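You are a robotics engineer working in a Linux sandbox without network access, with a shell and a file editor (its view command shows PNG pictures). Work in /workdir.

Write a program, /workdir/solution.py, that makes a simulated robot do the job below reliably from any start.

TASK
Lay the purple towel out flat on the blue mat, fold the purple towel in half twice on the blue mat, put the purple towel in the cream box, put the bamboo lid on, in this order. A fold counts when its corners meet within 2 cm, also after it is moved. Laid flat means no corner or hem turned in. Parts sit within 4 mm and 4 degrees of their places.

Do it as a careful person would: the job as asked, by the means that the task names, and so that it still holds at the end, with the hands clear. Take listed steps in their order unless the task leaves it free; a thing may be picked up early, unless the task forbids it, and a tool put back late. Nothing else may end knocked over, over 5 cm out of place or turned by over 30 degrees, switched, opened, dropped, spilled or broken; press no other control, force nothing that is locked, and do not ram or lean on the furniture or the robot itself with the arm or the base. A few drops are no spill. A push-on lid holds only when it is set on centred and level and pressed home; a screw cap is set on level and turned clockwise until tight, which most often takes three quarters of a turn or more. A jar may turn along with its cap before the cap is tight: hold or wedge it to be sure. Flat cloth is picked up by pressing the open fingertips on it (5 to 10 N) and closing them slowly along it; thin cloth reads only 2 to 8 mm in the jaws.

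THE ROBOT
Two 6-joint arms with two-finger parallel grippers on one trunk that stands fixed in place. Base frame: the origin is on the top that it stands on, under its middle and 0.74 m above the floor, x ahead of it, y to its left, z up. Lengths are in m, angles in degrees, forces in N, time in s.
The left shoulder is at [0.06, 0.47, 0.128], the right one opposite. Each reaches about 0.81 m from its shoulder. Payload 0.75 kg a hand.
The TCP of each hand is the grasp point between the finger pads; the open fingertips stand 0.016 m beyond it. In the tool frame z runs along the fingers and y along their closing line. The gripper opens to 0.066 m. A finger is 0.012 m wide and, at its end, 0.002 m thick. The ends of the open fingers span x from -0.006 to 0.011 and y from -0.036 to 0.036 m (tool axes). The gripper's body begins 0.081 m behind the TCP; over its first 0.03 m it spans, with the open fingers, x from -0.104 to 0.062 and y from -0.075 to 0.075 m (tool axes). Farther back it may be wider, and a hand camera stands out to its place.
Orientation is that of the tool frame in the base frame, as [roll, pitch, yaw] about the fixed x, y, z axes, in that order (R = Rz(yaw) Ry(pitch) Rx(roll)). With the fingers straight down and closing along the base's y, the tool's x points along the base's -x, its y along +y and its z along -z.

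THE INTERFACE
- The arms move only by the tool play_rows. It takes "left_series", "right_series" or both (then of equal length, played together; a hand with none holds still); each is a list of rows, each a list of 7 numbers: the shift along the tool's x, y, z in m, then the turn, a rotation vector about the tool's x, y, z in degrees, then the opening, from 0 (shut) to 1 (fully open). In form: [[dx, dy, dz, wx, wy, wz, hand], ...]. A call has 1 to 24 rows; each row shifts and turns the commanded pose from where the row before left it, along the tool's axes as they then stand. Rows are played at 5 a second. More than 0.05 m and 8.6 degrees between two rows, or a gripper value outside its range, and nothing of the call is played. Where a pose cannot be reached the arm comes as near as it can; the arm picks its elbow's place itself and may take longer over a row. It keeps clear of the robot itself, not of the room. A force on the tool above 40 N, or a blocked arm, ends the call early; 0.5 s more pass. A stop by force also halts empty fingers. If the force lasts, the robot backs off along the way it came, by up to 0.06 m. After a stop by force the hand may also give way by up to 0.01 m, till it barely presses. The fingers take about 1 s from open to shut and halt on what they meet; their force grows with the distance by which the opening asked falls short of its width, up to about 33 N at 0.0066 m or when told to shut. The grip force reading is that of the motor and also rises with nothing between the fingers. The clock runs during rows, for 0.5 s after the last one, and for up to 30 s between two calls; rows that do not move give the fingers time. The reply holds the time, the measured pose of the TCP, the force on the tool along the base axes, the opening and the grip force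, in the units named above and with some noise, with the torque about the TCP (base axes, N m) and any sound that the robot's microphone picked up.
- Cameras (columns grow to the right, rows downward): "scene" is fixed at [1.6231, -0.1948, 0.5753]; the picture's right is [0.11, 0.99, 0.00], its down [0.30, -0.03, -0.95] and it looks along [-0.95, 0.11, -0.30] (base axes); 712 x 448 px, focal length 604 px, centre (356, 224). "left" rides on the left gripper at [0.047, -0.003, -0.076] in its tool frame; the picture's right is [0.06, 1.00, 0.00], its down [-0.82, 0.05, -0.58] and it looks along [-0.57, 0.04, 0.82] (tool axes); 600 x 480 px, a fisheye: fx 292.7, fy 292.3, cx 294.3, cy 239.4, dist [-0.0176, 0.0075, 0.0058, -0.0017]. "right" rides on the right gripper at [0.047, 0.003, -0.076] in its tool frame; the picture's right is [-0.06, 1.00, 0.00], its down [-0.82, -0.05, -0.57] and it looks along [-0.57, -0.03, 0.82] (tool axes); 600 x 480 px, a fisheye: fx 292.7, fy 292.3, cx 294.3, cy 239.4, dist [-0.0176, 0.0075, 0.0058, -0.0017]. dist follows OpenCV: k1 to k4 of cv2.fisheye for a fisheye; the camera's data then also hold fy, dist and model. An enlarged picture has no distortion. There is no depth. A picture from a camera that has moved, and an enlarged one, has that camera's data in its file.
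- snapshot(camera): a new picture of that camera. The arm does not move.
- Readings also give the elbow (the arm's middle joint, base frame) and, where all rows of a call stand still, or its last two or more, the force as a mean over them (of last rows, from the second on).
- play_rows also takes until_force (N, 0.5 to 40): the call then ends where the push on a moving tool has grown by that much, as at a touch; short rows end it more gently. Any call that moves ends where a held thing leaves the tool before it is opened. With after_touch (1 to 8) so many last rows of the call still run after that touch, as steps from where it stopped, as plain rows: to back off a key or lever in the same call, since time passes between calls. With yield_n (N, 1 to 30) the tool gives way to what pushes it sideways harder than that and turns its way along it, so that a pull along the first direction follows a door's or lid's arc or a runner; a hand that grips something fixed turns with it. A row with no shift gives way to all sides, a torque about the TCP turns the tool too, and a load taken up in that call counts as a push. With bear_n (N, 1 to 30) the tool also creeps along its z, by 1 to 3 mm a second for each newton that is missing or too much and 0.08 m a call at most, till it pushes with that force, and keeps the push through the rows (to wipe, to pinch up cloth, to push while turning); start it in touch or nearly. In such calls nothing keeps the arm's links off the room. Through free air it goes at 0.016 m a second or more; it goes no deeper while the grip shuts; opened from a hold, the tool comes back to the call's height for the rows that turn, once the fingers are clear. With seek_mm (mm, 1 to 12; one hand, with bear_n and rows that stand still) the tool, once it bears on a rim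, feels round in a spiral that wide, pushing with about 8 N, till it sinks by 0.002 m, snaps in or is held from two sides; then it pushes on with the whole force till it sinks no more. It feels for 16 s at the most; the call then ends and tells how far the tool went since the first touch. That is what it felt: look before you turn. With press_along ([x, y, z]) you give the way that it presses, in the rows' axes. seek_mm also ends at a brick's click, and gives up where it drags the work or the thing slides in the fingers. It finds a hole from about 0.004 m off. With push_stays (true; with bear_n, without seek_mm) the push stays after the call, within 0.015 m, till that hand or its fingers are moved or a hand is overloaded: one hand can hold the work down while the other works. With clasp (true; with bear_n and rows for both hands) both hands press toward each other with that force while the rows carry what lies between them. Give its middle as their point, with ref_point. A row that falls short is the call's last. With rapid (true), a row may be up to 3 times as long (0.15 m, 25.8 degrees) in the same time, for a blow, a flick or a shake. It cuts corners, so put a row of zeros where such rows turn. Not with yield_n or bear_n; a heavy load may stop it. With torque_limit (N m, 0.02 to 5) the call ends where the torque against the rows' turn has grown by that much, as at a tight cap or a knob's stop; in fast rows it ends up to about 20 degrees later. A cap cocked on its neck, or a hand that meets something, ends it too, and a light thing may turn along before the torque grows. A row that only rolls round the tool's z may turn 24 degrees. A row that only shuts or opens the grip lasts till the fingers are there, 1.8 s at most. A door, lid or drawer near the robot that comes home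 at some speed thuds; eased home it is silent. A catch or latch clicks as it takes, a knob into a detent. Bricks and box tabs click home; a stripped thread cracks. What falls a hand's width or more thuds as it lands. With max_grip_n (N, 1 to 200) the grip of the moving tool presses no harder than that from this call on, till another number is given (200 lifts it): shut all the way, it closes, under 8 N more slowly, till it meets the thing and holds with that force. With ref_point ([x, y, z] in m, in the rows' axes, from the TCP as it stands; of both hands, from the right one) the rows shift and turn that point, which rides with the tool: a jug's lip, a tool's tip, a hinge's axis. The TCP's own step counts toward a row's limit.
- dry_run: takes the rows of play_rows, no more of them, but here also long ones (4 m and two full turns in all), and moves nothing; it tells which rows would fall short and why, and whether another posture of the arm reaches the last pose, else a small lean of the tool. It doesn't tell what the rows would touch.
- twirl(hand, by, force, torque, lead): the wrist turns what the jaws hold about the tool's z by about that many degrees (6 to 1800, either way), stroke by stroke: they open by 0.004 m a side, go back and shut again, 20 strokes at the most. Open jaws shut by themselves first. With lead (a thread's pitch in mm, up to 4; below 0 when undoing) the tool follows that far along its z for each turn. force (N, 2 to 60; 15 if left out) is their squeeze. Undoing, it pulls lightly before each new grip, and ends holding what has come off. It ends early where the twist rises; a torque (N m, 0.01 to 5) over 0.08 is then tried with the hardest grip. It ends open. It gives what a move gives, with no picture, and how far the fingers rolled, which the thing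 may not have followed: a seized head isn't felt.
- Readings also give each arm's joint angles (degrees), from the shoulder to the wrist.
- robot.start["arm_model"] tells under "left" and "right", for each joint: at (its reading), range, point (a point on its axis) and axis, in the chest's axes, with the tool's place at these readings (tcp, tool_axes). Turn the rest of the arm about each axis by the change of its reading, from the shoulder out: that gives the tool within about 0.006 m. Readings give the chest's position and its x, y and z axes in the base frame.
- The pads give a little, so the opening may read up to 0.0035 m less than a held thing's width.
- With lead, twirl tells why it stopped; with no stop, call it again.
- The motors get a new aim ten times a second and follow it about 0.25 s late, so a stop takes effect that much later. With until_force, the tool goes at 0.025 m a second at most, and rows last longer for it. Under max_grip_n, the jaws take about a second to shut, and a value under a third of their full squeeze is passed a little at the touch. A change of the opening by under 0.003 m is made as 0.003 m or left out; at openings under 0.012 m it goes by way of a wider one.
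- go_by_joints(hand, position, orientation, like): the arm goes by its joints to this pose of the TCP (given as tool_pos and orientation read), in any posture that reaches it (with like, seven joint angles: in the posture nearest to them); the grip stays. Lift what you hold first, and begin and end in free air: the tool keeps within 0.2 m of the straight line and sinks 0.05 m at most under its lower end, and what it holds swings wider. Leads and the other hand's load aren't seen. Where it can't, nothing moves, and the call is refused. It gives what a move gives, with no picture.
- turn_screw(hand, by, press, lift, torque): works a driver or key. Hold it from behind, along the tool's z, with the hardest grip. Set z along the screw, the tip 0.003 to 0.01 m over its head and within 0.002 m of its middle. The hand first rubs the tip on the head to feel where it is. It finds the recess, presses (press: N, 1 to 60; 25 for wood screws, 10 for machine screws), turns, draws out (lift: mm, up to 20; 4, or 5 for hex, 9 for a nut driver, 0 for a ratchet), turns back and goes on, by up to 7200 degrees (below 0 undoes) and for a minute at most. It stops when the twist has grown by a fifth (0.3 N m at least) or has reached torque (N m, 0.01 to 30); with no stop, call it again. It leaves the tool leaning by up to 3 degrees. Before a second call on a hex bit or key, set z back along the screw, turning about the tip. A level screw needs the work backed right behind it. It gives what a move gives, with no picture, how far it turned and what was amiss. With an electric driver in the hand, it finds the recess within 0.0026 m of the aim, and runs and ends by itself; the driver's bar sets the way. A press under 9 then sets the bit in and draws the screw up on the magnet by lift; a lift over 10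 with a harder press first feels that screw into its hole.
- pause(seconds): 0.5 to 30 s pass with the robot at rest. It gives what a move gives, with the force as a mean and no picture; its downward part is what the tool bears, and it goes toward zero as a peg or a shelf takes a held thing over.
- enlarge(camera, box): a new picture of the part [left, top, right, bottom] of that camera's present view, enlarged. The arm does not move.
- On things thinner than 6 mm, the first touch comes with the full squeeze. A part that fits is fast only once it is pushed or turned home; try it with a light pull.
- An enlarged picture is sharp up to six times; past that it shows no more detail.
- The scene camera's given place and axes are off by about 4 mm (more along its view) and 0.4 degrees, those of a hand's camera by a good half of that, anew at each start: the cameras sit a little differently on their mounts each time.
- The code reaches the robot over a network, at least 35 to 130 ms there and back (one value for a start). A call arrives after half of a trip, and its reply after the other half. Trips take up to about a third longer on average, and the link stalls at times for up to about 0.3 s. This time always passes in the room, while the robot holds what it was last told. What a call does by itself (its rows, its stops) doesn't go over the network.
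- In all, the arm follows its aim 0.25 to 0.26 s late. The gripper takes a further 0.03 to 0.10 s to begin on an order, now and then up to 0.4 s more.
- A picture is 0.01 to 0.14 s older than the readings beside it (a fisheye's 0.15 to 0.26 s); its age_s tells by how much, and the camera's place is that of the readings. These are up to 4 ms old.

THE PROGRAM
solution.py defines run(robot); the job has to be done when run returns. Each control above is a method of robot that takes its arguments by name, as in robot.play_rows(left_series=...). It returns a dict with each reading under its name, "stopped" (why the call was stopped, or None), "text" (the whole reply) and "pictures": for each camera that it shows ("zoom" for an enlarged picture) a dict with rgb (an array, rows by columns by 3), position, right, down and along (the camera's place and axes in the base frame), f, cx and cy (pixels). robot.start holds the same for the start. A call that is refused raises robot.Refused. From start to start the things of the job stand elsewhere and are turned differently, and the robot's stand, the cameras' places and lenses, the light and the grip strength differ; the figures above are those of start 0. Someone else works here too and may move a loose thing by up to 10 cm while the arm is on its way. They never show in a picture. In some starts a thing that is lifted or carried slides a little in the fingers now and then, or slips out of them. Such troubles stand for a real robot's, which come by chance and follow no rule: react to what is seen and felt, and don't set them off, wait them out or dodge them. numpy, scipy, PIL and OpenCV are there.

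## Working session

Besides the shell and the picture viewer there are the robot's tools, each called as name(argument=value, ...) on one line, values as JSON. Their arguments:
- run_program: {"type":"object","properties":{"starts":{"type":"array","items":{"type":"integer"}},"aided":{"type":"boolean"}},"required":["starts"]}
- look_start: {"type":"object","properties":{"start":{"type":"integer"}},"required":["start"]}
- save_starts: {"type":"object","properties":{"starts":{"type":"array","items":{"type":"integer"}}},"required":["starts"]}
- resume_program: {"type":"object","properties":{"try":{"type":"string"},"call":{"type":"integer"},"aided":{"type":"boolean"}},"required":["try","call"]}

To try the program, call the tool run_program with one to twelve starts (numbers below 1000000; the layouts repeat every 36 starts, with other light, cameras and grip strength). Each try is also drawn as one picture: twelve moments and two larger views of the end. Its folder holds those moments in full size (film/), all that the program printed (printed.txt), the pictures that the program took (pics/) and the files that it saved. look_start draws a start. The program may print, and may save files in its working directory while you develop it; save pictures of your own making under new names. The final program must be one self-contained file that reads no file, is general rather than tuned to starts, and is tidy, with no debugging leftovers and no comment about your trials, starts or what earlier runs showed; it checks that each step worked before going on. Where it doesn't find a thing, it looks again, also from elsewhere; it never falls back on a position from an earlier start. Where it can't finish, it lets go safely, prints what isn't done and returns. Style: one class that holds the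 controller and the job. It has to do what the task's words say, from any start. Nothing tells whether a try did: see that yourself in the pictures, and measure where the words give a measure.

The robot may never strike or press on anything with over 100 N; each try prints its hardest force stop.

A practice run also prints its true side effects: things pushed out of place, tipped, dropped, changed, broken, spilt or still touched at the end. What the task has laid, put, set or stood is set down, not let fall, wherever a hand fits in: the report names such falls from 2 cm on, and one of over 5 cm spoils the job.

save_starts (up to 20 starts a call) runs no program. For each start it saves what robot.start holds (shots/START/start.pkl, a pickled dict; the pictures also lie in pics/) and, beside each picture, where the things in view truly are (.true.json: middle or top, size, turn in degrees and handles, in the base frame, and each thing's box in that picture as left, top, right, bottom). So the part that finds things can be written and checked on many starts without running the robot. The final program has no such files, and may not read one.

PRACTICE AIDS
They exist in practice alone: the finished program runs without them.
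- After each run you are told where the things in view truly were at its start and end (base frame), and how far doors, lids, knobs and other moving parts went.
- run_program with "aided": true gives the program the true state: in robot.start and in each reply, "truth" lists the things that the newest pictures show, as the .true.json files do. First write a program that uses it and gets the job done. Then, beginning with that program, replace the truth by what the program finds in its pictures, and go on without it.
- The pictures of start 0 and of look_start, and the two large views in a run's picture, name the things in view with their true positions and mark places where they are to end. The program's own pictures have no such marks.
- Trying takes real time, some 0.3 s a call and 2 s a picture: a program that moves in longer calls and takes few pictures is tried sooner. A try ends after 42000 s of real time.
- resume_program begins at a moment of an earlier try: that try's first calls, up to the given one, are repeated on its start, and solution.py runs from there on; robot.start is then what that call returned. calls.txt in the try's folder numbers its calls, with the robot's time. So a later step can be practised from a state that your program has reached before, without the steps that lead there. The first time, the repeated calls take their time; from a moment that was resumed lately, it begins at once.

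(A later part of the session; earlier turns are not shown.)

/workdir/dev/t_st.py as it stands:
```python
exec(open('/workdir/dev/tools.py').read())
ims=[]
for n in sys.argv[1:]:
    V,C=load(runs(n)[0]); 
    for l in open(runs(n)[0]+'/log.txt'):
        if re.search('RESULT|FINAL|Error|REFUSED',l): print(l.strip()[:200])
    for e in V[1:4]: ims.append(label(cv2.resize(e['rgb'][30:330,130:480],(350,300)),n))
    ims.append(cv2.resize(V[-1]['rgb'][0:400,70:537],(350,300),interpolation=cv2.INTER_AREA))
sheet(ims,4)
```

```bash
cd /workdir; python dev/t_st.py 20 21 22 23
```

```text
RESULT 0 down o 66.1 tip [281.0, -26.0, 16.0] [[208 -54 9] [210 -55 15] [208 -48 24] [204 -46 3]]
RESULT 0 pinched o 9.0 tip [283.0, -22.0, 11.0] [[219 -55 21] [220 -55 28] [217 -50 34] [215 -49 3]]
RESULT 0 lifted o 7.0 tip [283.0, 30.0, 253.0] [[215 11 261] [215 13 274] [211 27 275] [191 22 70]]
RESULT 0 low o 7.0 tip [271.0, -207.0, 46.0] [[264 -148 55] [266 -152 72] [279 -152 73] [316 -155 8]]
RESULT 0 end o 66.1 tip [237.0, -208.0, 172.0] [[242 -141 8] [233 -142 13] [240 -139 20] [315 -155 8]]
FINAL 0 {'t': 21} [[-65 72 8] [-73 69 13] [-67 74 20] [10 77 8]] spread 83 top 0.05
RESULT 1 down o 64.3 tip [283.0, -38.0, 24.0] [[208 -54 9] [210 -55 15] [208 -48 24] [204 -46 3]]
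RESULT 1 pinched o 4.3 tip [282.0, -40.0, 12.0] [[211 -59 13] [217 -61 20] [215 -58 30] [206 -51 3]]
RESULT 1 lifted o 4.3 tip [284.0, 16.0, 226.0] [[211 -59 14] [234 -25 225] [221 -11 233] [206 -51 3]]
RESULT 1 low o 4.3 tip [270.0, -206.0, 46.0] [[215 -73 3] [261 -148 51] [269 -165 81] [207 -48 5]]
RESULT 1 end o 66.1 tip [238.0, -209.0, 171.0] [[215 -73 3] [249 -154 39] [243 -161 51] [207 -48 5]]
FINAL 1 {'t': 21, 'out': 0.028} [[-107 132 3] [-54 62 39] [-58 53 51] [-120 154 5]] spread 119 top 0.069
RESULT 2 down o 49.9 tip [281.0, -31.0, 19.0] [[208 -55 8] [212 -57 14] [209 -49 24] [204 -47 3]]
RESULT 2 pinched o 9.5 tip [281.0, -28.0, 13.0] [[216 -55 5] [221 -61 7] [213 -52 34] [213 -47 3]]
RESULT 2 lifted o 8.5 tip [281.0, 29.0, 226.0] [[223 -5 210] [232 -9 214] [210 28 246] [350 -10 33]]
RESULT 2 low o 7.6 tip [270.0, -207.0, 47.0] [[246 -154 22] [236 -164 39] [286 -160 77] [315 -296 8]]
RESULT 2 end o 66.1 tip [237.0, -209.0, 170.0] [[252 -147 8] [232 -152 8] [239 -149 19] [315 -296 8]]
FINAL 2 {'w': 0.05, 't': 30, 'out': 0.008} [[-54 69 8] [-72 59 8] [-66 64 19] [44 -60 8]] spread 166 top 0.061
RESULT 3 down o 66.1 tip [332.0, -22.0, 17.0] [[208 -54 9] [210 -55 15] [208 -48 24] [204 -46 3]]
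RESULT 3 pinched o 11.5 tip [333.0, -18.0, 10.0] [[216 -62 12] [217 -62 18] [213 -54 28] [215 -54 3]]
RESULT 3 lifted o 9.7 tip [334.0, 32.0, 254.0] [[284 -46 199] [279 -41 206] [252 -35 220] [333 -41 176]]
RESULT 3 low o 9.2 tip [261.0, -229.0, 43.0] [[250 -148 8] [252 -143 12] [262 -133 23] [192 -242 28]]
RESULT 3 end o 66.1 tip [237.0, -210.0, 174.0] [[240 -143 8] [243 -134 12] [249 -131 18] [168 -220 10]]
FINAL 3 {'t': 21, 'inset': 0.11} [[-66 70 8] [-65 79 12] [-60 84 18] [-117 -22 10]] spread 120 top 0.047
```

View /workdir/view/a.png

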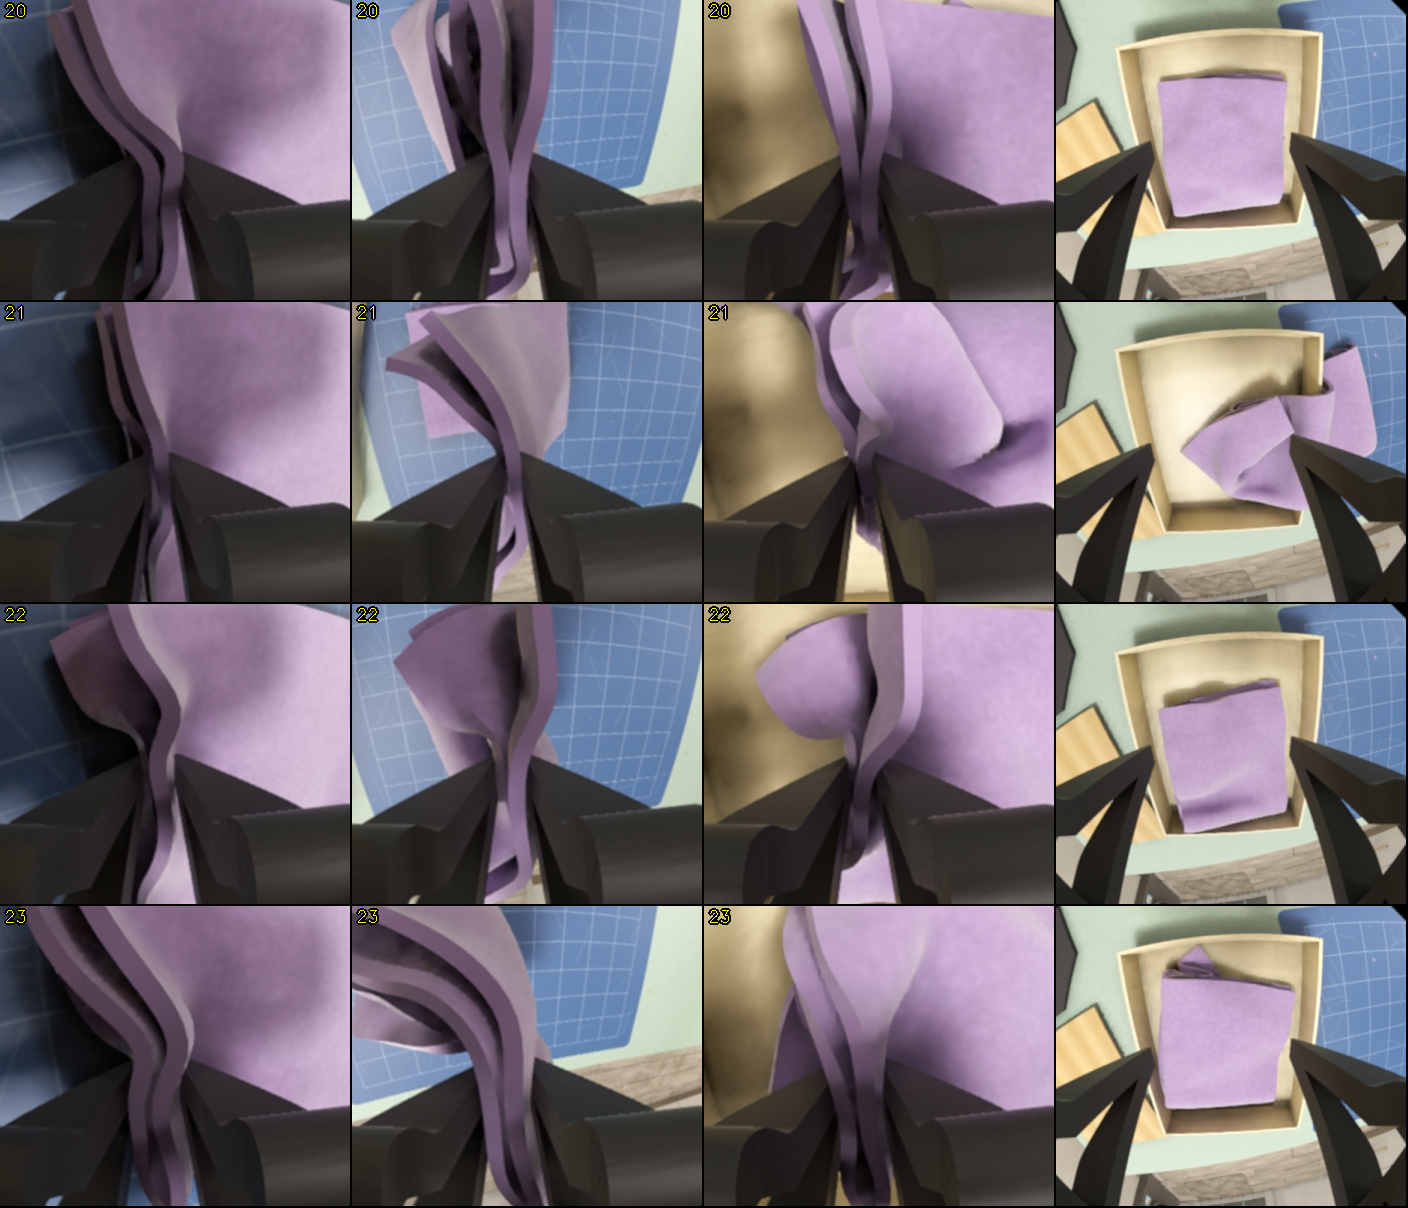

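```bash
cd /workdir; ls; ls dev; wc -l dev/core.py dev/sight.py dev/job.py; cat dev/mk.sh
```

```text
__pycache__
dev
pics
runs
shots
solution.py
start0
view
awb.py
base.py
cam.py
colstat.py
core.py
core_v2.py
devjob.py
e1.py
e2.py
e3.py
e4.py
e5.py
e6.py
e_cal.py
ecommon.py
ed.py
fit0.py
job.py
job0.py
job_v1.py
job_v2.py
job_v3.py
k.txt
mk.sh
sight.py
sight_v2.py
sum.sh
t_a.py
t_box.py
t_box2.py
t_cast.py
t_chk.py
t_edge.py
t_ekf.py
t_ekf2.py
t_fit.py
t_fold.py
t_hang.py
t_list.py
t_mat.py
t_out.py
t_out2.py
t_st.py
t_tips.py
t_v.py
tools.py
variants.json
x_diag.py
x_lid.py
x_stack.py
x_stack_body.py
  374 dev/core.py
  212 dev/sight.py
  627 dev/job.py
 1213 total
#!/bin/bash
# mk.sh clean | dev [extra]
cd /workdir
if [ "$1" = clean ]; then cat dev/core.py dev/sight.py dev/job.py > solution.py; else cat dev/core.py dev/sight.py dev/job.py dev/devjob.py $2 > solution.py; fi
python -m py_compile solution.py && python -m pyflakes solution.py 2>/dev/null | head
```

```bash
cd /workdir; cat dev/core.py
```

```text
from itertools import combinations
from types import SimpleNamespace

import cv2
import numpy as np
from scipy.ndimage import gaussian_filter, gaussian_filter1d, maximum_filter1d
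from scipy.optimize import least_squares
from scipy.spatial import cKDTree
from scipy.spatial.transform import Rotation

HANDS = ("left", "right")
SHOULDER = {"left": np.array([0.06, 0.47, 0.128]), "right": np.array([0.06, -0.47, 0.128])}
UPPER_ARM, FOREARM, WRIST_TO_TCP, TCP_TO_TIP = 0.3059, 0.3, 0.2, 0.016
FULL_OPENING = 0.066
FINGER_CORNER = (0.0075, 0.034)
MOST_LEAN = 26
FINGERS_DOWN = np.diag([-1.0, 1.0, -1.0])
OFFSET_SPREAD = np.array([0.015, 0.012, 0.012, 0.05, 0.03, 0.05, 0.01, 0.01, 0.003])
PLAY_SPREAD = np.repeat([0.0012, 0.004], 3)
MARKS = 100

MAT_HALF = np.array([0.185, 0.23])
GRID_HALF, GRID_STEP = np.array([0.16, 0.2]), 0.04
TABLE_TINT = np.array([-0.075, -0.035])

TOWEL_WIDTH, TOWEL_LENGTH, LAYER = 0.297, 0.396, 0.0055
FLAT = (0.389, 0.287)
FOLDED = {1: (0.393, 0.143), 2: (0.189, 0.142)}
EDGE_INSET, EDGE_BITE, EDGE_GRIP, HELD_HEM = 0.018, 0.012, 0.7, 0.031
STACK_INSET, STACK_BITE, STACK_GRIP = 0.06, 0.02, 1.0

CASE_HALF, OPENING_HALF = np.array([0.124, 0.099]), np.array([0.12, 0.095])
RIM_HEIGHT, PLATE, PLUG, KNOB_GRIP = 0.055, 0.005, 0.007, 0.008

PARKING = {"left": ((0.3, 0.42), 0.25, 0), "right": ((0.28, -0.36), 0.24, 20)}
CLEAR_HEIGHT, LID_CARRY = 0.11, 0.105

CELL = 0.002
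PLAN = np.stack(np.meshgrid(np.arange(0.0, 0.66, CELL), np.arange(-0.8, 0.8, CELL), indexing="ij"), -1)
WORKTOP = (np.abs(PLAN - [0.34, 0]) < [0.26, 0.64]).all(-1)


class Setback(Exception):
    """A step did not work out."""


# ---------------------------------------------------------------- geometry
# A hand's pose is [x, y, z, yaw, lean_x, lean_y]: the point between its fingertips, the heading
# of its camera (the jaws close across it), and how far the fingers are swung toward +x and +y.

def rotation(vector):
    return Rotation.from_rotvec(np.asarray(vector, float)).as_matrix()


def turn(degrees):
    return rotation([0, 0, np.radians(degrees)])


def heading(degrees):
    return np.array([np.cos(np.radians(degrees)), np.sin(np.radians(degrees))])


def bearing(vector):
    return float(np.degrees(np.arctan2(vector[1], vector[0])))


def wrap(degrees, period=360.0):
    return (degrees + period / 2) % period - period / 2


def unit(vector):
    return vector / (np.linalg.norm(vector, axis=-1, keepdims=True) + 1e-12)


def across(vector):
    return np.array([-vector[1], vector[0]])


def axes_of(pose):
    return rotation(np.radians([pose[5], -pose[4], 0])) @ turn(pose[3]) @ FINGERS_DOWN


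def pose_of(hand, tip, axes):
    lean = unit(axes[:2, 2]) * np.degrees(np.arccos(np.clip(-axes[2, 2], -1, 1)))
    upright = rotation(np.radians([lean[1], -lean[0], 0])).T @ axes
    arm = bearing(tip - SHOULDER[hand])
    return np.array([*tip, arm + wrap(bearing(-upright[:, 0]) - arm), *lean])


def skeleton(hand, tcp, axes):
    """The arm's six joints with its tool at this pose: a point of each one's axis, and the axes."""
    shoulder, wrist = SHOULDER[hand], tcp - WRIST_TO_TCP * axes[:, 2]
    span = np.clip(np.linalg.norm(wrist - shoulder), 0.05, UPPER_ARM + FOREARM - 1e-4)
    hinge = unit(np.cross([0, 0, 1], wrist - shoulder))
    lift = np.arccos((UPPER_ARM**2 + span**2 - FOREARM**2) / (2 * UPPER_ARM * span))
    elbow = shoulder + UPPER_ARM * rotation(-lift * hinge) @ unit(wrist - shoulder)
    forearm = unit(wrist - elbow)
    return (np.array([shoulder, shoulder, elbow, wrist, wrist, wrist]),
            np.array([[0, 0, 1], hinge, hinge, forearm, unit(np.cross(forearm, axes[:, 2])), axes[:, 2]]))


def error_model(hand, tcp, axes):
    """The tool's shift and turn per unit of offset in each joint and of shift in the arm's foot."""
    points, spins = skeleton(hand, tcp, axes)
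    return np.hstack([np.hstack([np.cross(spins, tcp - points), spins]).T, np.eye(6, 3)])


def within_reach(hand, pose):
    """Whether the arm gets to the pose with some room to spare in every joint."""
    axes = axes_of(pose)
    points, spins = skeleton(hand, pose[:3] - TCP_TO_TIP * axes[:, 2], axes)
    forearm = spins[3] @ axes
    span, rise = np.linalg.norm(points[3] - points[0]), (points[2, 2] - points[0, 2]) / UPPER_ARM
    bend, roll = np.degrees(np.arccos(np.clip(forearm[2], -1, 1))), bearing(forearm[:2] * [-1, 1])
    return bool(0.17 < span < 0.588 and rise > 0.225 and 12 < bend < 119 and abs(roll) < 166)


def posture(hand, spot, height, yaw, level=False, standoff=0.0):
    """The most upright pose that reaches the point, or points at it from a standoff.

    Level: with both fingertips equally high, if it can."""
    out = unit(np.asarray(spot) - SHOULDER[hand][:2])
    yaw = bearing(out) + wrap(yaw - bearing(out))
    along = heading(yaw) * np.sign(heading(yaw) @ out + 1e-9)
    for way, most in [(along, MOST_LEAN + 1)] * level + [(out, 95)]:
        for lean in np.arange(0, most, 2.0):
            pose = np.array([*spot, height, yaw, *(way * lean)])
            pose[:3] -= standoff * axes_of(pose)[:, 2]
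            if within_reach(hand, pose):
                return pose
    raise Setback(f"a place is out of the {hand} hand's reach")


def level_yaw(hand, spot, yaw):
    """The yaw nearest to this one at which both fingertips get down on the spot without much lean."""
    out = np.asarray(spot) - SHOULDER[hand][:2]
    for trial in np.linspace(yaw, yaw + wrap(bearing(out) - yaw, 180), 16):
        if abs(posture(hand, spot, 0.01, trial, True)[4:] @ across(heading(trial))) < 1:
            break
    return trial


def swung(hand, pose, lean):
    """The pose with as much of this further lean as the arm allows."""
    poses = [pose + [0, 0, 0, 0, *(share * np.asarray(lean))] for share in np.linspace(1, 0, 11)]
    return next((pose for pose in poses if within_reach(hand, pose)), pose)


def read_pose(reading, hand):
    axes = Rotation.from_euler("xyz", reading[hand + "_orientation"], degrees=True).as_matrix()
    return np.array(reading[hand + "_tool_pos"], float), axes


def with_sag(hand, tcp, axes):
    """The aim that lets the soft arm come to rest at this pose."""
    out = tcp[:2] - SHOULDER[hand][:2]
    return tcp + [0, 0, 0.055 * out @ out], rotation([*across(out) * -0.058, 0]) @ axes


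# ---------------------------------------------------------------- pictures

def make_view(picture, cast=(0.0, 0.0)):
    """A picture with its camera, its log brightness and its red and blue tints against green."""
    u, _, vt = np.linalg.svd(np.array([picture["right"], picture["down"], picture["along"]]).T)
    logs = np.log(cv2.GaussianBlur(picture["rgb"].astype(np.float32), (0, 0), 1.0) + 4)
    return SimpleNamespace(
        rgb=picture["rgb"], at=np.array(picture["position"], float), axes=u @ vt,
        focal=np.array([picture["f"], picture.get("fy", picture["f"])]),
        centre=np.array([picture["cx"], picture["cy"]]),
        fisheye=np.array(picture["dist"]) if picture.get("model") == "fisheye" else None,
        light=logs[..., 1], red=logs[..., 0] - logs[..., 1] - np.float32(cast[0]),
        blue=logs[..., 2] - logs[..., 1] - np.float32(cast[1]))


def lens_gain(view, angle):
    return np.polyval([*view.fisheye[::-1], 1.0], np.minimum(angle**2, 2.5))


def project(view, points):
    local = (np.asarray(points, float) - view.at) @ view.axes
    if view.fisheye is None:
        return local[..., :2] / np.maximum(local[..., 2:], 1e-6) * view.focal + view.centre
    angle = np.arctan2(np.linalg.norm(local[..., :2], axis=-1, keepdims=True), local[..., 2:])
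    return unit(local[..., :2]) * angle * lens_gain(view, angle) * view.focal + view.centre


def rays(view, pixels):
    flat = (np.asarray(pixels, float) - view.centre) / view.focal
    if view.fisheye is None:
        return unit(np.concatenate([flat, np.ones_like(flat[..., :1])], -1)) @ view.axes.T
    angle = radius = np.linalg.norm(flat, axis=-1, keepdims=True)
    for _ in range(4):
        angle = radius / lens_gain(view, angle)
    return np.concatenate([unit(flat) * np.sin(angle), np.cos(angle)], -1) @ view.axes.T


def on_level(view, pixels, height=0.0):
    """Where the pixels' rays meet a level plane (x, y)."""
    ray = rays(view, pixels)
    return view.at[:2] + ray[..., :2] * (height - view.at[2]) / np.minimum(ray[..., 2:], -1e-3)


def sample(image, pixels):
    """The image's values at an array of pixels; 0 outside it."""
    pixels = np.asarray(pixels, np.float32)
    flat = pixels.reshape(-1, 2)
    rows = np.zeros((len(flat) // 1024 + 1, 1024, 2), np.float32)
    rows.reshape(-1, 2)[:len(flat)] = flat
    values = cv2.remap(image.astype(np.float32), rows, None, cv2.INTER_LINEAR)
    return values.reshape(-1, *image.shape[2:])[:len(flat)].reshape(*pixels.shape[:-1], *image.shape[2:])


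def morph(mask, operation, size):
    disc = cv2.getStructuringElement(cv2.MORPH_ELLIPSE, (size, size))
    return cv2.morphologyEx(mask.astype(np.uint8), operation, disc) > 0


def lit(view, share):
    return view.light > np.percentile(view.light[::4, ::4], 95) + np.log(share)


def mat_mask(view):
    mask = (view.blue - view.red > 0.15) & (view.red < 0.1 * view.blue) & (view.blue > 0.06) & lit(view, 0.3)
    return morph(morph(mask, cv2.MORPH_CLOSE, 3), cv2.MORPH_OPEN, 5)


def table_mask(view):
    mask = np.hypot(view.red - TABLE_TINT[0], view.blue - TABLE_TINT[1]) < 0.05
    mask |= (view.rgb.min(-1) > 230) & ~towel_mask(view)
    return morph(mask & lit(view, 0.45), cv2.MORPH_OPEN, 3)


def towel_mask(view, dimmest=0.42):
    mask = (view.red > 0.03) & (view.red > 0.17 * view.blue) & (view.blue > 0.07) & (view.red + view.blue > 0.15)
    bright = view.light + view.blue > np.percentile(view.light[::4, ::4], 95) + np.log(dimmest)
    glaring = (view.rgb[..., ::2].min(-1) > 244) & (np.minimum(view.red, view.blue) > 0.025)
    return morph(mask & bright | glaring, cv2.MORPH_OPEN, 3)


def colour_cast(view):
    """How far this camera's rendering of the table top lies from the table's own tint."""
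    x, y = np.meshgrid(np.arange(0.08, 0.52, 0.005), np.arange(-0.58, 0.58, 0.005))
    pixels = project(view, np.stack([x, y, 0 * x], -1))
    pixels = pixels[sample(lit(view, 0.55), pixels) > 0.99]
    clipped = sample(view.rgb.max(-1), pixels) > 250
    casts = (sample(np.dstack([view.red, view.blue]), pixels) - TABLE_TINT) * ~clipped[:, None]
    bins = np.arange(-0.2, 0.201, 0.005)
    counts = gaussian_filter(np.histogram2d(*casts.T, bins=(bins, bins), weights=1 - 0.9 * clipped)[0], 3)
    choices = np.stack(np.meshgrid(bins[:-1], bins[:-1], indexing="ij"), -1) + 0.0025
    counts = (counts + 1e-6) * np.exp(-(choices**2).sum(-1) / 0.02)
    return choices[np.unravel_index(counts.argmax(), counts.shape)]


def crests(response, normal, where):
    """Sub-pixel maxima of a response along its normals: rows of x, y, normal x, normal y."""
    y, x = np.nonzero(where)
    at, normal = np.stack([x, y], -1), normal[y, x]
    before, here, after = sample(response, at - normal), response[y, x], sample(response, at + normal)
    shift = 0.5 * (before - after) / np.minimum(before - 2 * here + after, -1e-9)
    return np.hstack([at + normal * shift[:, None], normal])[(here >= before) & (here > after)]


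def edges(image, where, least):
    slope = np.dstack([cv2.Sobel(image, -1, 1, 0), cv2.Sobel(image, -1, 0, 1)]) / 8
    size = np.linalg.norm(slope, axis=-1)
    return crests(size, unit(slope), where & (size > least))


def mat_marks(view):
    """Points on the mat's outline and on its printed lines."""
    mat = mat_mask(view)
    grey = view.rgb[..., 0].astype(np.float32) + view.rgb[..., 1]
    border = morph(mat, cv2.MORPH_DILATE, 9) & morph(table_mask(view), cv2.MORPH_DILATE, 9)
    outline = edges(cv2.GaussianBlur(grey, (0, 0), 1.2), border, 8)
    smooth = cv2.GaussianBlur(np.log(grey + 8), (0, 0), 1.5)
    xx, xy, yy = (cv2.Sobel(smooth, -1, *order) / 4 for order in ((2, 0), (1, 1), (0, 2)))
    ridge, angle = np.hypot((xx - yy) / 2, xy) - (xx + yy) / 2, 0.5 * np.arctan2(-2 * xy, yy - xx)
    inside = morph(mat, cv2.MORPH_ERODE, 9) & (ridge > 0.006)
    return outline, crests(ridge, np.dstack([np.cos(angle), np.sin(angle)]), inside)


def thin(rows, most):
    return rows[::len(rows) // most + 1]


def move_view(view, pivot, error):
    """The view with its camera shifted by error[:3] and turned about the pivot by error[3:]."""
    spin = rotation(error[3:6])
    return SimpleNamespace(**{**vars(view), "at": pivot + error[:3] + spin @ (view.at - pivot), "axes": spin @ view.axes})


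def fit_to_mat(view, pivot, guess, variance, mat):
    """The camera's error (shift, turn about the pivot) that puts the mat's lines in their places.

    Gives it with its covariance, or None. The guess and its covariance weigh in."""
    outline, lines = mat_marks(view)
    marks = np.vstack([thin(outline, 400), thin(lines, 1200)])
    printed = np.arange(len(marks)) >= len(thin(outline, 400))
    to_mat = turn(mat[2]).T
    seen = move_view(view, pivot, guess)
    spot = (on_level(seen, marks[:, :2]) - mat[:2]) @ to_mat[:2, :2].T
    along = marks[:, :2] + marks[:, [3, 2]] * [-1, 1]
    run = unit((on_level(seen, along) - mat[:2]) @ to_mat[:2, :2].T - spot)
    keep = (np.abs(spot) < MAT_HALF + 0.09).all(1) & (np.abs(run).max(1) > 0.95) & (rays(seen, marks[:, :2])[:, 2] < -0.3)
    if keep.sum() < 120:
        return None
    ray, printed = rays(view, marks[keep, :2]), printed[keep]
    sheet = unit(np.cross(ray, rays(view, along[keep])))
    fixed = np.abs(run[keep]).argmin(1)
    index = np.arange(len(ray))
    scale, whiten = np.sqrt(np.diag(variance)), np.linalg.inv(np.linalg.cholesky(variance))

    def slant(spin):
        misses = (sheet @ (to_mat @ rotation(spin)).T)[index, 1 - fixed]
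        return np.concatenate([misses / 0.05, (spin - guess[3:]) / scale[3:]])

    def misses(error):
        """How far each mark lies from its nearest line, in metres and in pixels."""
        spin = rotation(error[3:])
        eye = to_mat @ (pivot + error[:3] + spin @ (view.at - pivot) - [*mat[:2], 0])
        way = ray @ (to_mat @ spin).T
        down = np.minimum(way[:, 2], -1e-3)
        place = eye[fixed] - way[index, fixed] * eye[2] / down
        line = np.clip(np.round(place / GRID_STEP) * GRID_STEP, -GRID_HALF[fixed], GRID_HALF[fixed])
        line = np.where(printed, line, np.sign(place) * MAT_HALF[fixed])
        return line - place, (line - place) * down / np.hypot(line - eye[fixed], eye[2]) * view.focal[0]

    def cost(error, width):
        miss = misses(error)[1] / width
        return np.concatenate([np.sign(miss) * np.sqrt(np.log1p(miss**2) * min(MARKS / len(miss), 0.25)), whiten @ (error - guess)])

    def on_outline(error):
        gaps = [misses(error)[0][~printed & (fixed == axis)] for axis in (0, 1)]
        return error + [*to_mat[:2, :2].T @ [np.median(gap) if len(gap) > 10 else 0 for gap in gaps], 0, 0, 0, 0]

    results = []
    upright = np.concatenate([guess[:3], least_squares(slant, guess[3:], loss="soft_l1", x_scale=0.01).x])
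    for error in (guess, on_outline(upright), upright, on_outline(guess)):
        for width in (6.0, 2.0, 0.8):
            fit = least_squares(cost, error, args=(width,), x_scale=scale, max_nfev=12, ftol=1e-3)
            error = fit.x
        good = np.abs(misses(error)[1]) < 1.2
        sides = [good[~printed & (fixed == axis)] for axis in (0, 1)]
        edge_share = min(side.mean() if len(side) > 20 else 1 for side in sides)
        plausible = np.linalg.norm(whiten @ (error - guess)) < 7
        if plausible and edge_share > 0.3 and min((good & (fixed == axis)).sum() for axis in (0, 1)) > 30:
            results.append((good.mean(), (error, np.linalg.inv(fit.jac.T @ fit.jac))))
            if good.mean() > 0.7 and edge_share > 0.6:
                break
    share, best = max(results, key=lambda result: result[0], default=(0, None))
    return best if share > 0.5 else None


def mount_shift(view, tcp, axes):
    """The camera's true place against its given one (tool axes), from the open fingers' outer corners."""
    corners = np.array([[FINGER_CORNER[0], side * FINGER_CORNER[1], TCP_TO_TIP] for side in (-1, 1)])
    expected = project(view, tcp + corners @ axes.T)
    dark = ~lit(view, 0.48) & (np.hypot(view.red, view.blue) < 0.16)
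    count, labels = cv2.connectedComponents(morph(dark, cv2.MORPH_OPEN, 3).astype(np.uint8))
    found = []
    for side, pixel in zip((-1, 1), expected):
        x, y = (pixel + [side * 55, 55]).astype(int)
        rows, columns = np.nonzero(labels == max(np.bincount(labels[y - 15:y + 15, x - 15:x + 15].ravel(), minlength=2)[1:].argmax() + 1, 1))
        points = np.stack([columns, rows], -1)
        points = points[np.linalg.norm(points - pixel, axis=1) < 50]
        if len(points) < 200:
            return None
        found.append(points[np.argsort(points @ [side * 0.6, 0.8])[:4]].mean(0))
    sight = rays(view, np.array(found)) @ axes
    eye = (view.at - tcp) @ axes
    normal = np.eye(3) - sight[:, :, None] * sight[:, None, :]
    shift = np.linalg.solve(normal.sum(0), np.einsum("nij,nj->i", normal, corners - eye))
    miss = np.abs(np.einsum("nij,nj->ni", normal, corners - eye - shift)).max()
    return shift if miss < 0.0012 and np.linalg.norm(shift) < 0.012 else None
```

```bash
cd /workdir; cat dev/sight.py
```

```text
# ---------------------------------------------------------------- the table from above

def from_above(view, image, height=0.0, stride=1):
    """The image laid on a level plane, in the cells of PLAN."""
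    cells = PLAN[::stride, ::stride]
    return sample(image, project(view, np.dstack([cells, np.full(cells.shape[:2], height)])))


def in_sight(view):
    """The pixels that show neither the robot nor the lens's dark rim."""
    dark = ~lit(view, 0.48) & (np.hypot(view.red, view.blue) < 0.16) | ~lit(view, 0.2)
    return ~morph(morph(dark, cv2.MORPH_OPEN, 7), cv2.MORPH_DILATE, 9)


def warmth(view):
    return np.clip(view.red - view.blue, -0.04, 0.4)


def match_rectangle(plan, half, weights, where, near):
    """The best place of a rectangle in a coarse plan, as (x, y, yaw) and a score; the yaw lies near the given one.

    The weights count the plan's mean in the rectangle's middle, just inside it and just outside it."""
    span = np.arange(-np.hypot(*half) - 0.02, np.hypot(*half) + 0.02, 2 * CELL)
    span = np.concatenate([-span[span > CELL][::-1], [0], span[span > CELL]])
    offsets = np.stack(np.meshgrid(span, span, indexing="ij"), -1)
    best = (-np.inf, None)
    for yaw in near + np.arange(-48, 49, 3.0):
        depth = (half - np.abs(offsets @ turn(yaw)[:2, :2])).min(-1)
        zones = depth > 0.04, (depth > 0) & (depth < 0.014), (depth < 0) & (depth > -0.014)
        kernel = sum(weight * zone / zone.sum() for weight, zone in zip(weights, zones))
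        score = np.where(where[::2, ::2], cv2.filter2D(plan, -1, kernel, borderType=cv2.BORDER_CONSTANT), -np.inf)
        cell = np.unravel_index(score.argmax(), score.shape)
        if score[cell] > best[0]:
            best = (score[cell], np.array([*PLAN[::2, ::2][cell], yaw]))
    return best[1], best[0]


def fit_rectangle(view, image, half, pose, spread, searches, least):
    """Fit a rectangle's pose to where the image falls off outward; also gives each side's share of hits."""
    along = np.linspace(-0.88, 0.88, 32)
    ones = np.ones_like(along)
    points = np.concatenate([np.stack(pair, -1) for pair in ((ones, along), (-ones, along), (along, ones), (along, -ones))]) * half
    normals = np.repeat([[1, 0], [-1, 0], [0, 1], [0, -1]], len(along), axis=0)
    visible, guess = in_sight(view), np.array(pose, float)
    for search in searches:
        offsets = np.linspace(-search, search, 41)
        axes = axes_of(pose)
        pixels = project(view, pose[:3] + (points[:, None] + normals[:, None] * offsets[:, None]) @ axes[:, :2].T)
        way = unit(pixels[:, -1:] - pixels[:, :1])
        fall = (sample(image, pixels - way) - sample(image, pixels + way)) * (sample(visible, pixels) > 0.99)
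        peak = fall.argmax(1)[:, None]
        near = np.linalg.norm(pixels - np.take_along_axis(pixels, peak[..., None], 1), axis=-1) < 3
        weight = np.maximum(fall - 0.6 * fall.max(1, keepdims=True), 0) * near
        found = (fall.max(1) > least) & (peak[:, 0] % 40 > 0)
        if found.sum() < 15:
            return pose, np.zeros(4)
        ray = rays(view, (pixels * weight[..., None]).sum(1)[found] / weight.sum(1)[found, None])

        def misses(trial):
            axes = axes_of(trial)
            sheet = unit(np.cross(trial[:3] + points[found] @ axes[:, :2].T - view.at, normals[found, ::-1] @ axes[:, :2].T))
            return (sheet * ray).sum(1) * view.focal[0]

        def cost(trial, width):
            miss = misses(trial) / width
            return np.concatenate([np.sign(miss) * np.sqrt(np.log1p(miss**2)), (trial - guess) / spread])

        for width in (4.0, 1.0):
            pose = least_squares(cost, pose, args=(width,), x_scale=spread, max_nfev=20, ftol=1e-4).x
    found[found] = np.abs(misses(pose)) < 1.5
    return pose, found.reshape(4, -1).mean(1)


def outline_of(views, height):
    """The towel's outline as evenly spaced points, with a flag on those that border on unseen ground."""
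    towel, clear = np.zeros((2, *PLAN.shape[:2]), bool)
    for view in views:
        steep = np.linalg.norm(PLAN - view.at[:2], axis=-1) < 1.5 * (view.at[2] - height)
        mask = towel_mask(view)
        towel |= steep & (from_above(view, mask, height) > 0.5)
        clear |= steep & (from_above(view, in_sight(view) & ~mask, height) > 0.5)
    towel = morph(morph(towel & ~clear, cv2.MORPH_CLOSE, 3), cv2.MORPH_OPEN, 2)
    contours = cv2.findContours(towel.astype(np.uint8), cv2.RETR_EXTERNAL, cv2.CHAIN_APPROX_NONE)[0]
    contour = max(contours, key=cv2.contourArea, default=np.zeros((1, 1, 2), int))
    if cv2.contourArea(contour) * CELL**2 < 0.0008:
        return None
    columns, rows = contour[:, 0].T
    unseen = morph(morph(~towel & ~clear, cv2.MORPH_OPEN, 5), cv2.MORPH_DILATE, 7)[rows, columns]
    points = gaussian_filter1d(PLAN[rows, columns], 1.0, axis=0, mode="wrap")
    way = np.cumsum(np.linalg.norm(points - np.roll(points, 1, axis=0), axis=1))
    even = np.stack([np.interp(np.arange(way[0], way[-1], CELL), way, values) for values in (*points.T, unseen)], -1)
    return SimpleNamespace(points=even[:, :2], unseen=even[:, 2] > 0, area=cv2.contourArea(contour) * CELL**2)


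def corners_of(outline):
    """The outline's corners, each with its two sides and a flaw that is under 1 for a flat, square one."""
    points, count = outline.points, len(outline.points)
    back, ahead = unit(np.roll(points, 13, axis=0) - points), unit(np.roll(points, -13, axis=0) - points)
    turning = back[:, 1] * ahead[:, 0] - back[:, 0] * ahead[:, 1]
    sharpness = np.where(turning * turning.sum() > 0, (back * ahead).sum(1), -1)
    corners = []
    for index in np.nonzero((sharpness > -0.65) & (sharpness == maximum_filter1d(sharpness, 21, mode="wrap")))[0]:
        arms = [(index + way * np.arange(4, 26)) % count for way in (-1, 1)]
        middles = np.array([points[arm].mean(0) for arm in arms])
        sides = np.array([np.linalg.svd(points[arm] - middle)[2][0] for arm, middle in zip(arms, middles)])
        sides *= np.sign(((middles - points[index]) * sides).sum(1))[:, None]
        normals = sides[:, ::-1] * [-1, 1]
        meet = np.linalg.lstsq(normals, (normals * middles).sum(1), rcond=None)[0]
        bend = max(np.abs((points[arm] - middle) @ normal).max() for arm, middle, normal in zip(arms, middles, normals))
        blunt = np.linalg.norm(points - meet, axis=1).min()
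        flaw = max(abs(sides[0] @ sides[1]) / 0.3, bend / 0.0035, blunt / 0.007)
        if not outline.unseen[(index + np.arange(-8, 9)) % count].any():
            corners.append(SimpleNamespace(at=meet if flaw < 1.2 else points[index], sides=sides, flaw=flaw,
                                           inward=unit(back[index] + ahead[index]), sharpness=sharpness[index]))
    return corners


def creases_of(view, height):
    """Points (x, y) on the towel where its shading changes sharply, as at an edge that lies on it."""
    light = cv2.GaussianBlur(view.light, (0, 0), 1.0)
    return on_level(view, edges(light, morph(towel_mask(view), cv2.MORPH_ERODE, 9), 0.018)[:, :2], height)


def quad_of(outline):
    """The outline's extreme points (near right, near left, far left, far right) and the sides between them."""
    angle = wrap(cv2.minAreaRect(outline.points.astype(np.float32))[2], 90)
    quad = np.array([outline.points[(outline.points @ heading(angle + way)).argmax()] for way in (225, 135, 45, -45)])
    return quad, np.linalg.norm(np.roll(quad, -1, axis=0) - quad, axis=1)


def lies_flat(towel):
    quad, sides = quad_of(towel)
    corners = [corner.at for corner in corners_of(towel) if corner.flaw < 1.2]
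    return (len(corners) == 4 and cKDTree(corners).query(quad)[0].max() < 0.01 and len(towel.creases) < 60
            and (np.abs(sides - FLAT * 2) < 0.011).all() and towel.area > 0.985 * FLAT[0] * FLAT[1])


def lies_folded(towel, folds):
    """Whether the outline has the folded size, with no edge lying far inside it by the corners."""
    quad, sides = quad_of(towel)
    size = np.array(FOLDED[folds] * 2)
    by_corners = towel.creases[cKDTree(quad[:2 // folds]).query(towel.creases)[0] < 0.05]
    inside = cKDTree(towel.points).query(by_corners)[0] > 0.022
    return (np.abs(sides - size) < 0.008 + 0.004 * folds).all() and towel.area > 0.9 * size[0] * size[1] and inside.sum() < 25


def shift_between(old, new, spot):
    """How far the outline around a spot lies from where it was seen before; None if it is not the same."""
    seen = new.points[~new.unseen & (np.linalg.norm(new.points - spot, axis=1) < 0.06)]
    if len(seen) < 12:
        return None
    tree, shift = cKDTree(old.points), np.zeros(2)
    for _ in range(30):
        gaps, nearest = tree.query(seen - shift)
        shift += np.average(seen - shift - old.points[nearest], axis=0, weights=1 / (gaps + 0.003))
    return shift if np.linalg.norm(shift) < 0.025 and np.median(gaps) < 0.006 else None


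def corner_near(view, expected, height):
    """The towel's corner that the view shows by the expected place; that place if it shows none."""
    outline = outline_of([view], height)
    found = [corner.at for corner in (corners_of(outline) if outline else []) if np.linalg.norm(corner.at - expected) < 0.035]
    return min(found, key=lambda at: np.linalg.norm(at - expected), default=expected)


def open_edges(towel):
    """The long edges that lie uncovered across the table: (flaw, left end, right end, 1 if far else -1).

    Such an edge leaves a square corner along one of its sides, or it shows as a hem that lies on the cloth."""
    outline, creases = cKDTree(towel.points), cKDTree(towel.creases)
    found = []
    for right, left in combinations(sorted(corners_of(towel), key=lambda corner: corner.at[1]), 2):
        along, length = unit(right.at - left.at), np.linalg.norm(right.at - left.at)
        line = np.linspace(left.at, right.at, 40)
        by_outline, by_hem = outline.query(line)[0], creases.query(line)[0]
        covered = np.mean(np.minimum(by_outline, by_hem) > 0.028)
        flaws = [min(end.flaw, 2) if (end.sides @ way).max() > 0.93 else 2 for end, way in ((left, along), (right, -along))]
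        shown = min(flaws) < 1.5 or np.mean((by_hem < 0.02) & (by_outline > 0.02)) > 0.25
        if shown and covered < 0.3 and 0.335 < length < 0.425 and along[1] < -0.65:
            way = np.sign((line.mean(0) - towel.points.mean(0)) @ across(along))
            found.append((sum(flaws) + 4 * covered + 10 * abs(length - FLAT[0]) - 0.3 * way, left.at, right.at, way))
    return found


def hanging_length(view, top):
    """How far the towel hangs below a point, as the scene camera sees it."""
    side, z = np.meshgrid(np.arange(-0.2, 0.2, CELL), np.arange(0, top[2], CELL))
    plane = np.dstack([top[:2] + side[..., None] * across(unit(top[:2] - view.at[:2])), z])
    mask = morph(sample(towel_mask(view, 0.28), project(view, plane)) > 0.5, cv2.MORPH_CLOSE, 5)
    count, labels, stats, _ = cv2.connectedComponentsWithStats(mask.astype(np.uint8))
    if count < 2:
        raise Setback("the towel does not hang from the hand")
    return np.clip(top[2] - z[labels == 1 + stats[1:, 4].argmax()].min() + 0.018, 0.24, 0.44)


def depth_in(pose, points):
    """How far points lie inside the outline of the box or the lid; negative outside it."""
    return (CASE_HALF - np.abs((points - pose[:2]) @ turn(pose[3])[:2, :2])).min(-1)


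def fit_box(view, guess, slant=0.5):
    """The rim's pose: first by the walls' colour, then by the bright rim around the opening."""
    spread = np.array([0.01, 0.01, 0.005, 3, slant, slant])
    pose, _ = fit_rectangle(view, warmth(view), CASE_HALF - 0.002, guess, spread, (0.015, 0.006), 0.02)
    return fit_rectangle(view, -view.light, OPENING_HALF, pose, spread / 2, (0.005, 0.003), 0.03)


def fit_lid(view, guess):
    spread = np.array([0.01, 0.01, 0.01, 3, 3, 3])
    return fit_rectangle(view, view.red - view.blue, CASE_HALF, guess, spread, (0.02, 0.008, 0.004), 0.02)
```

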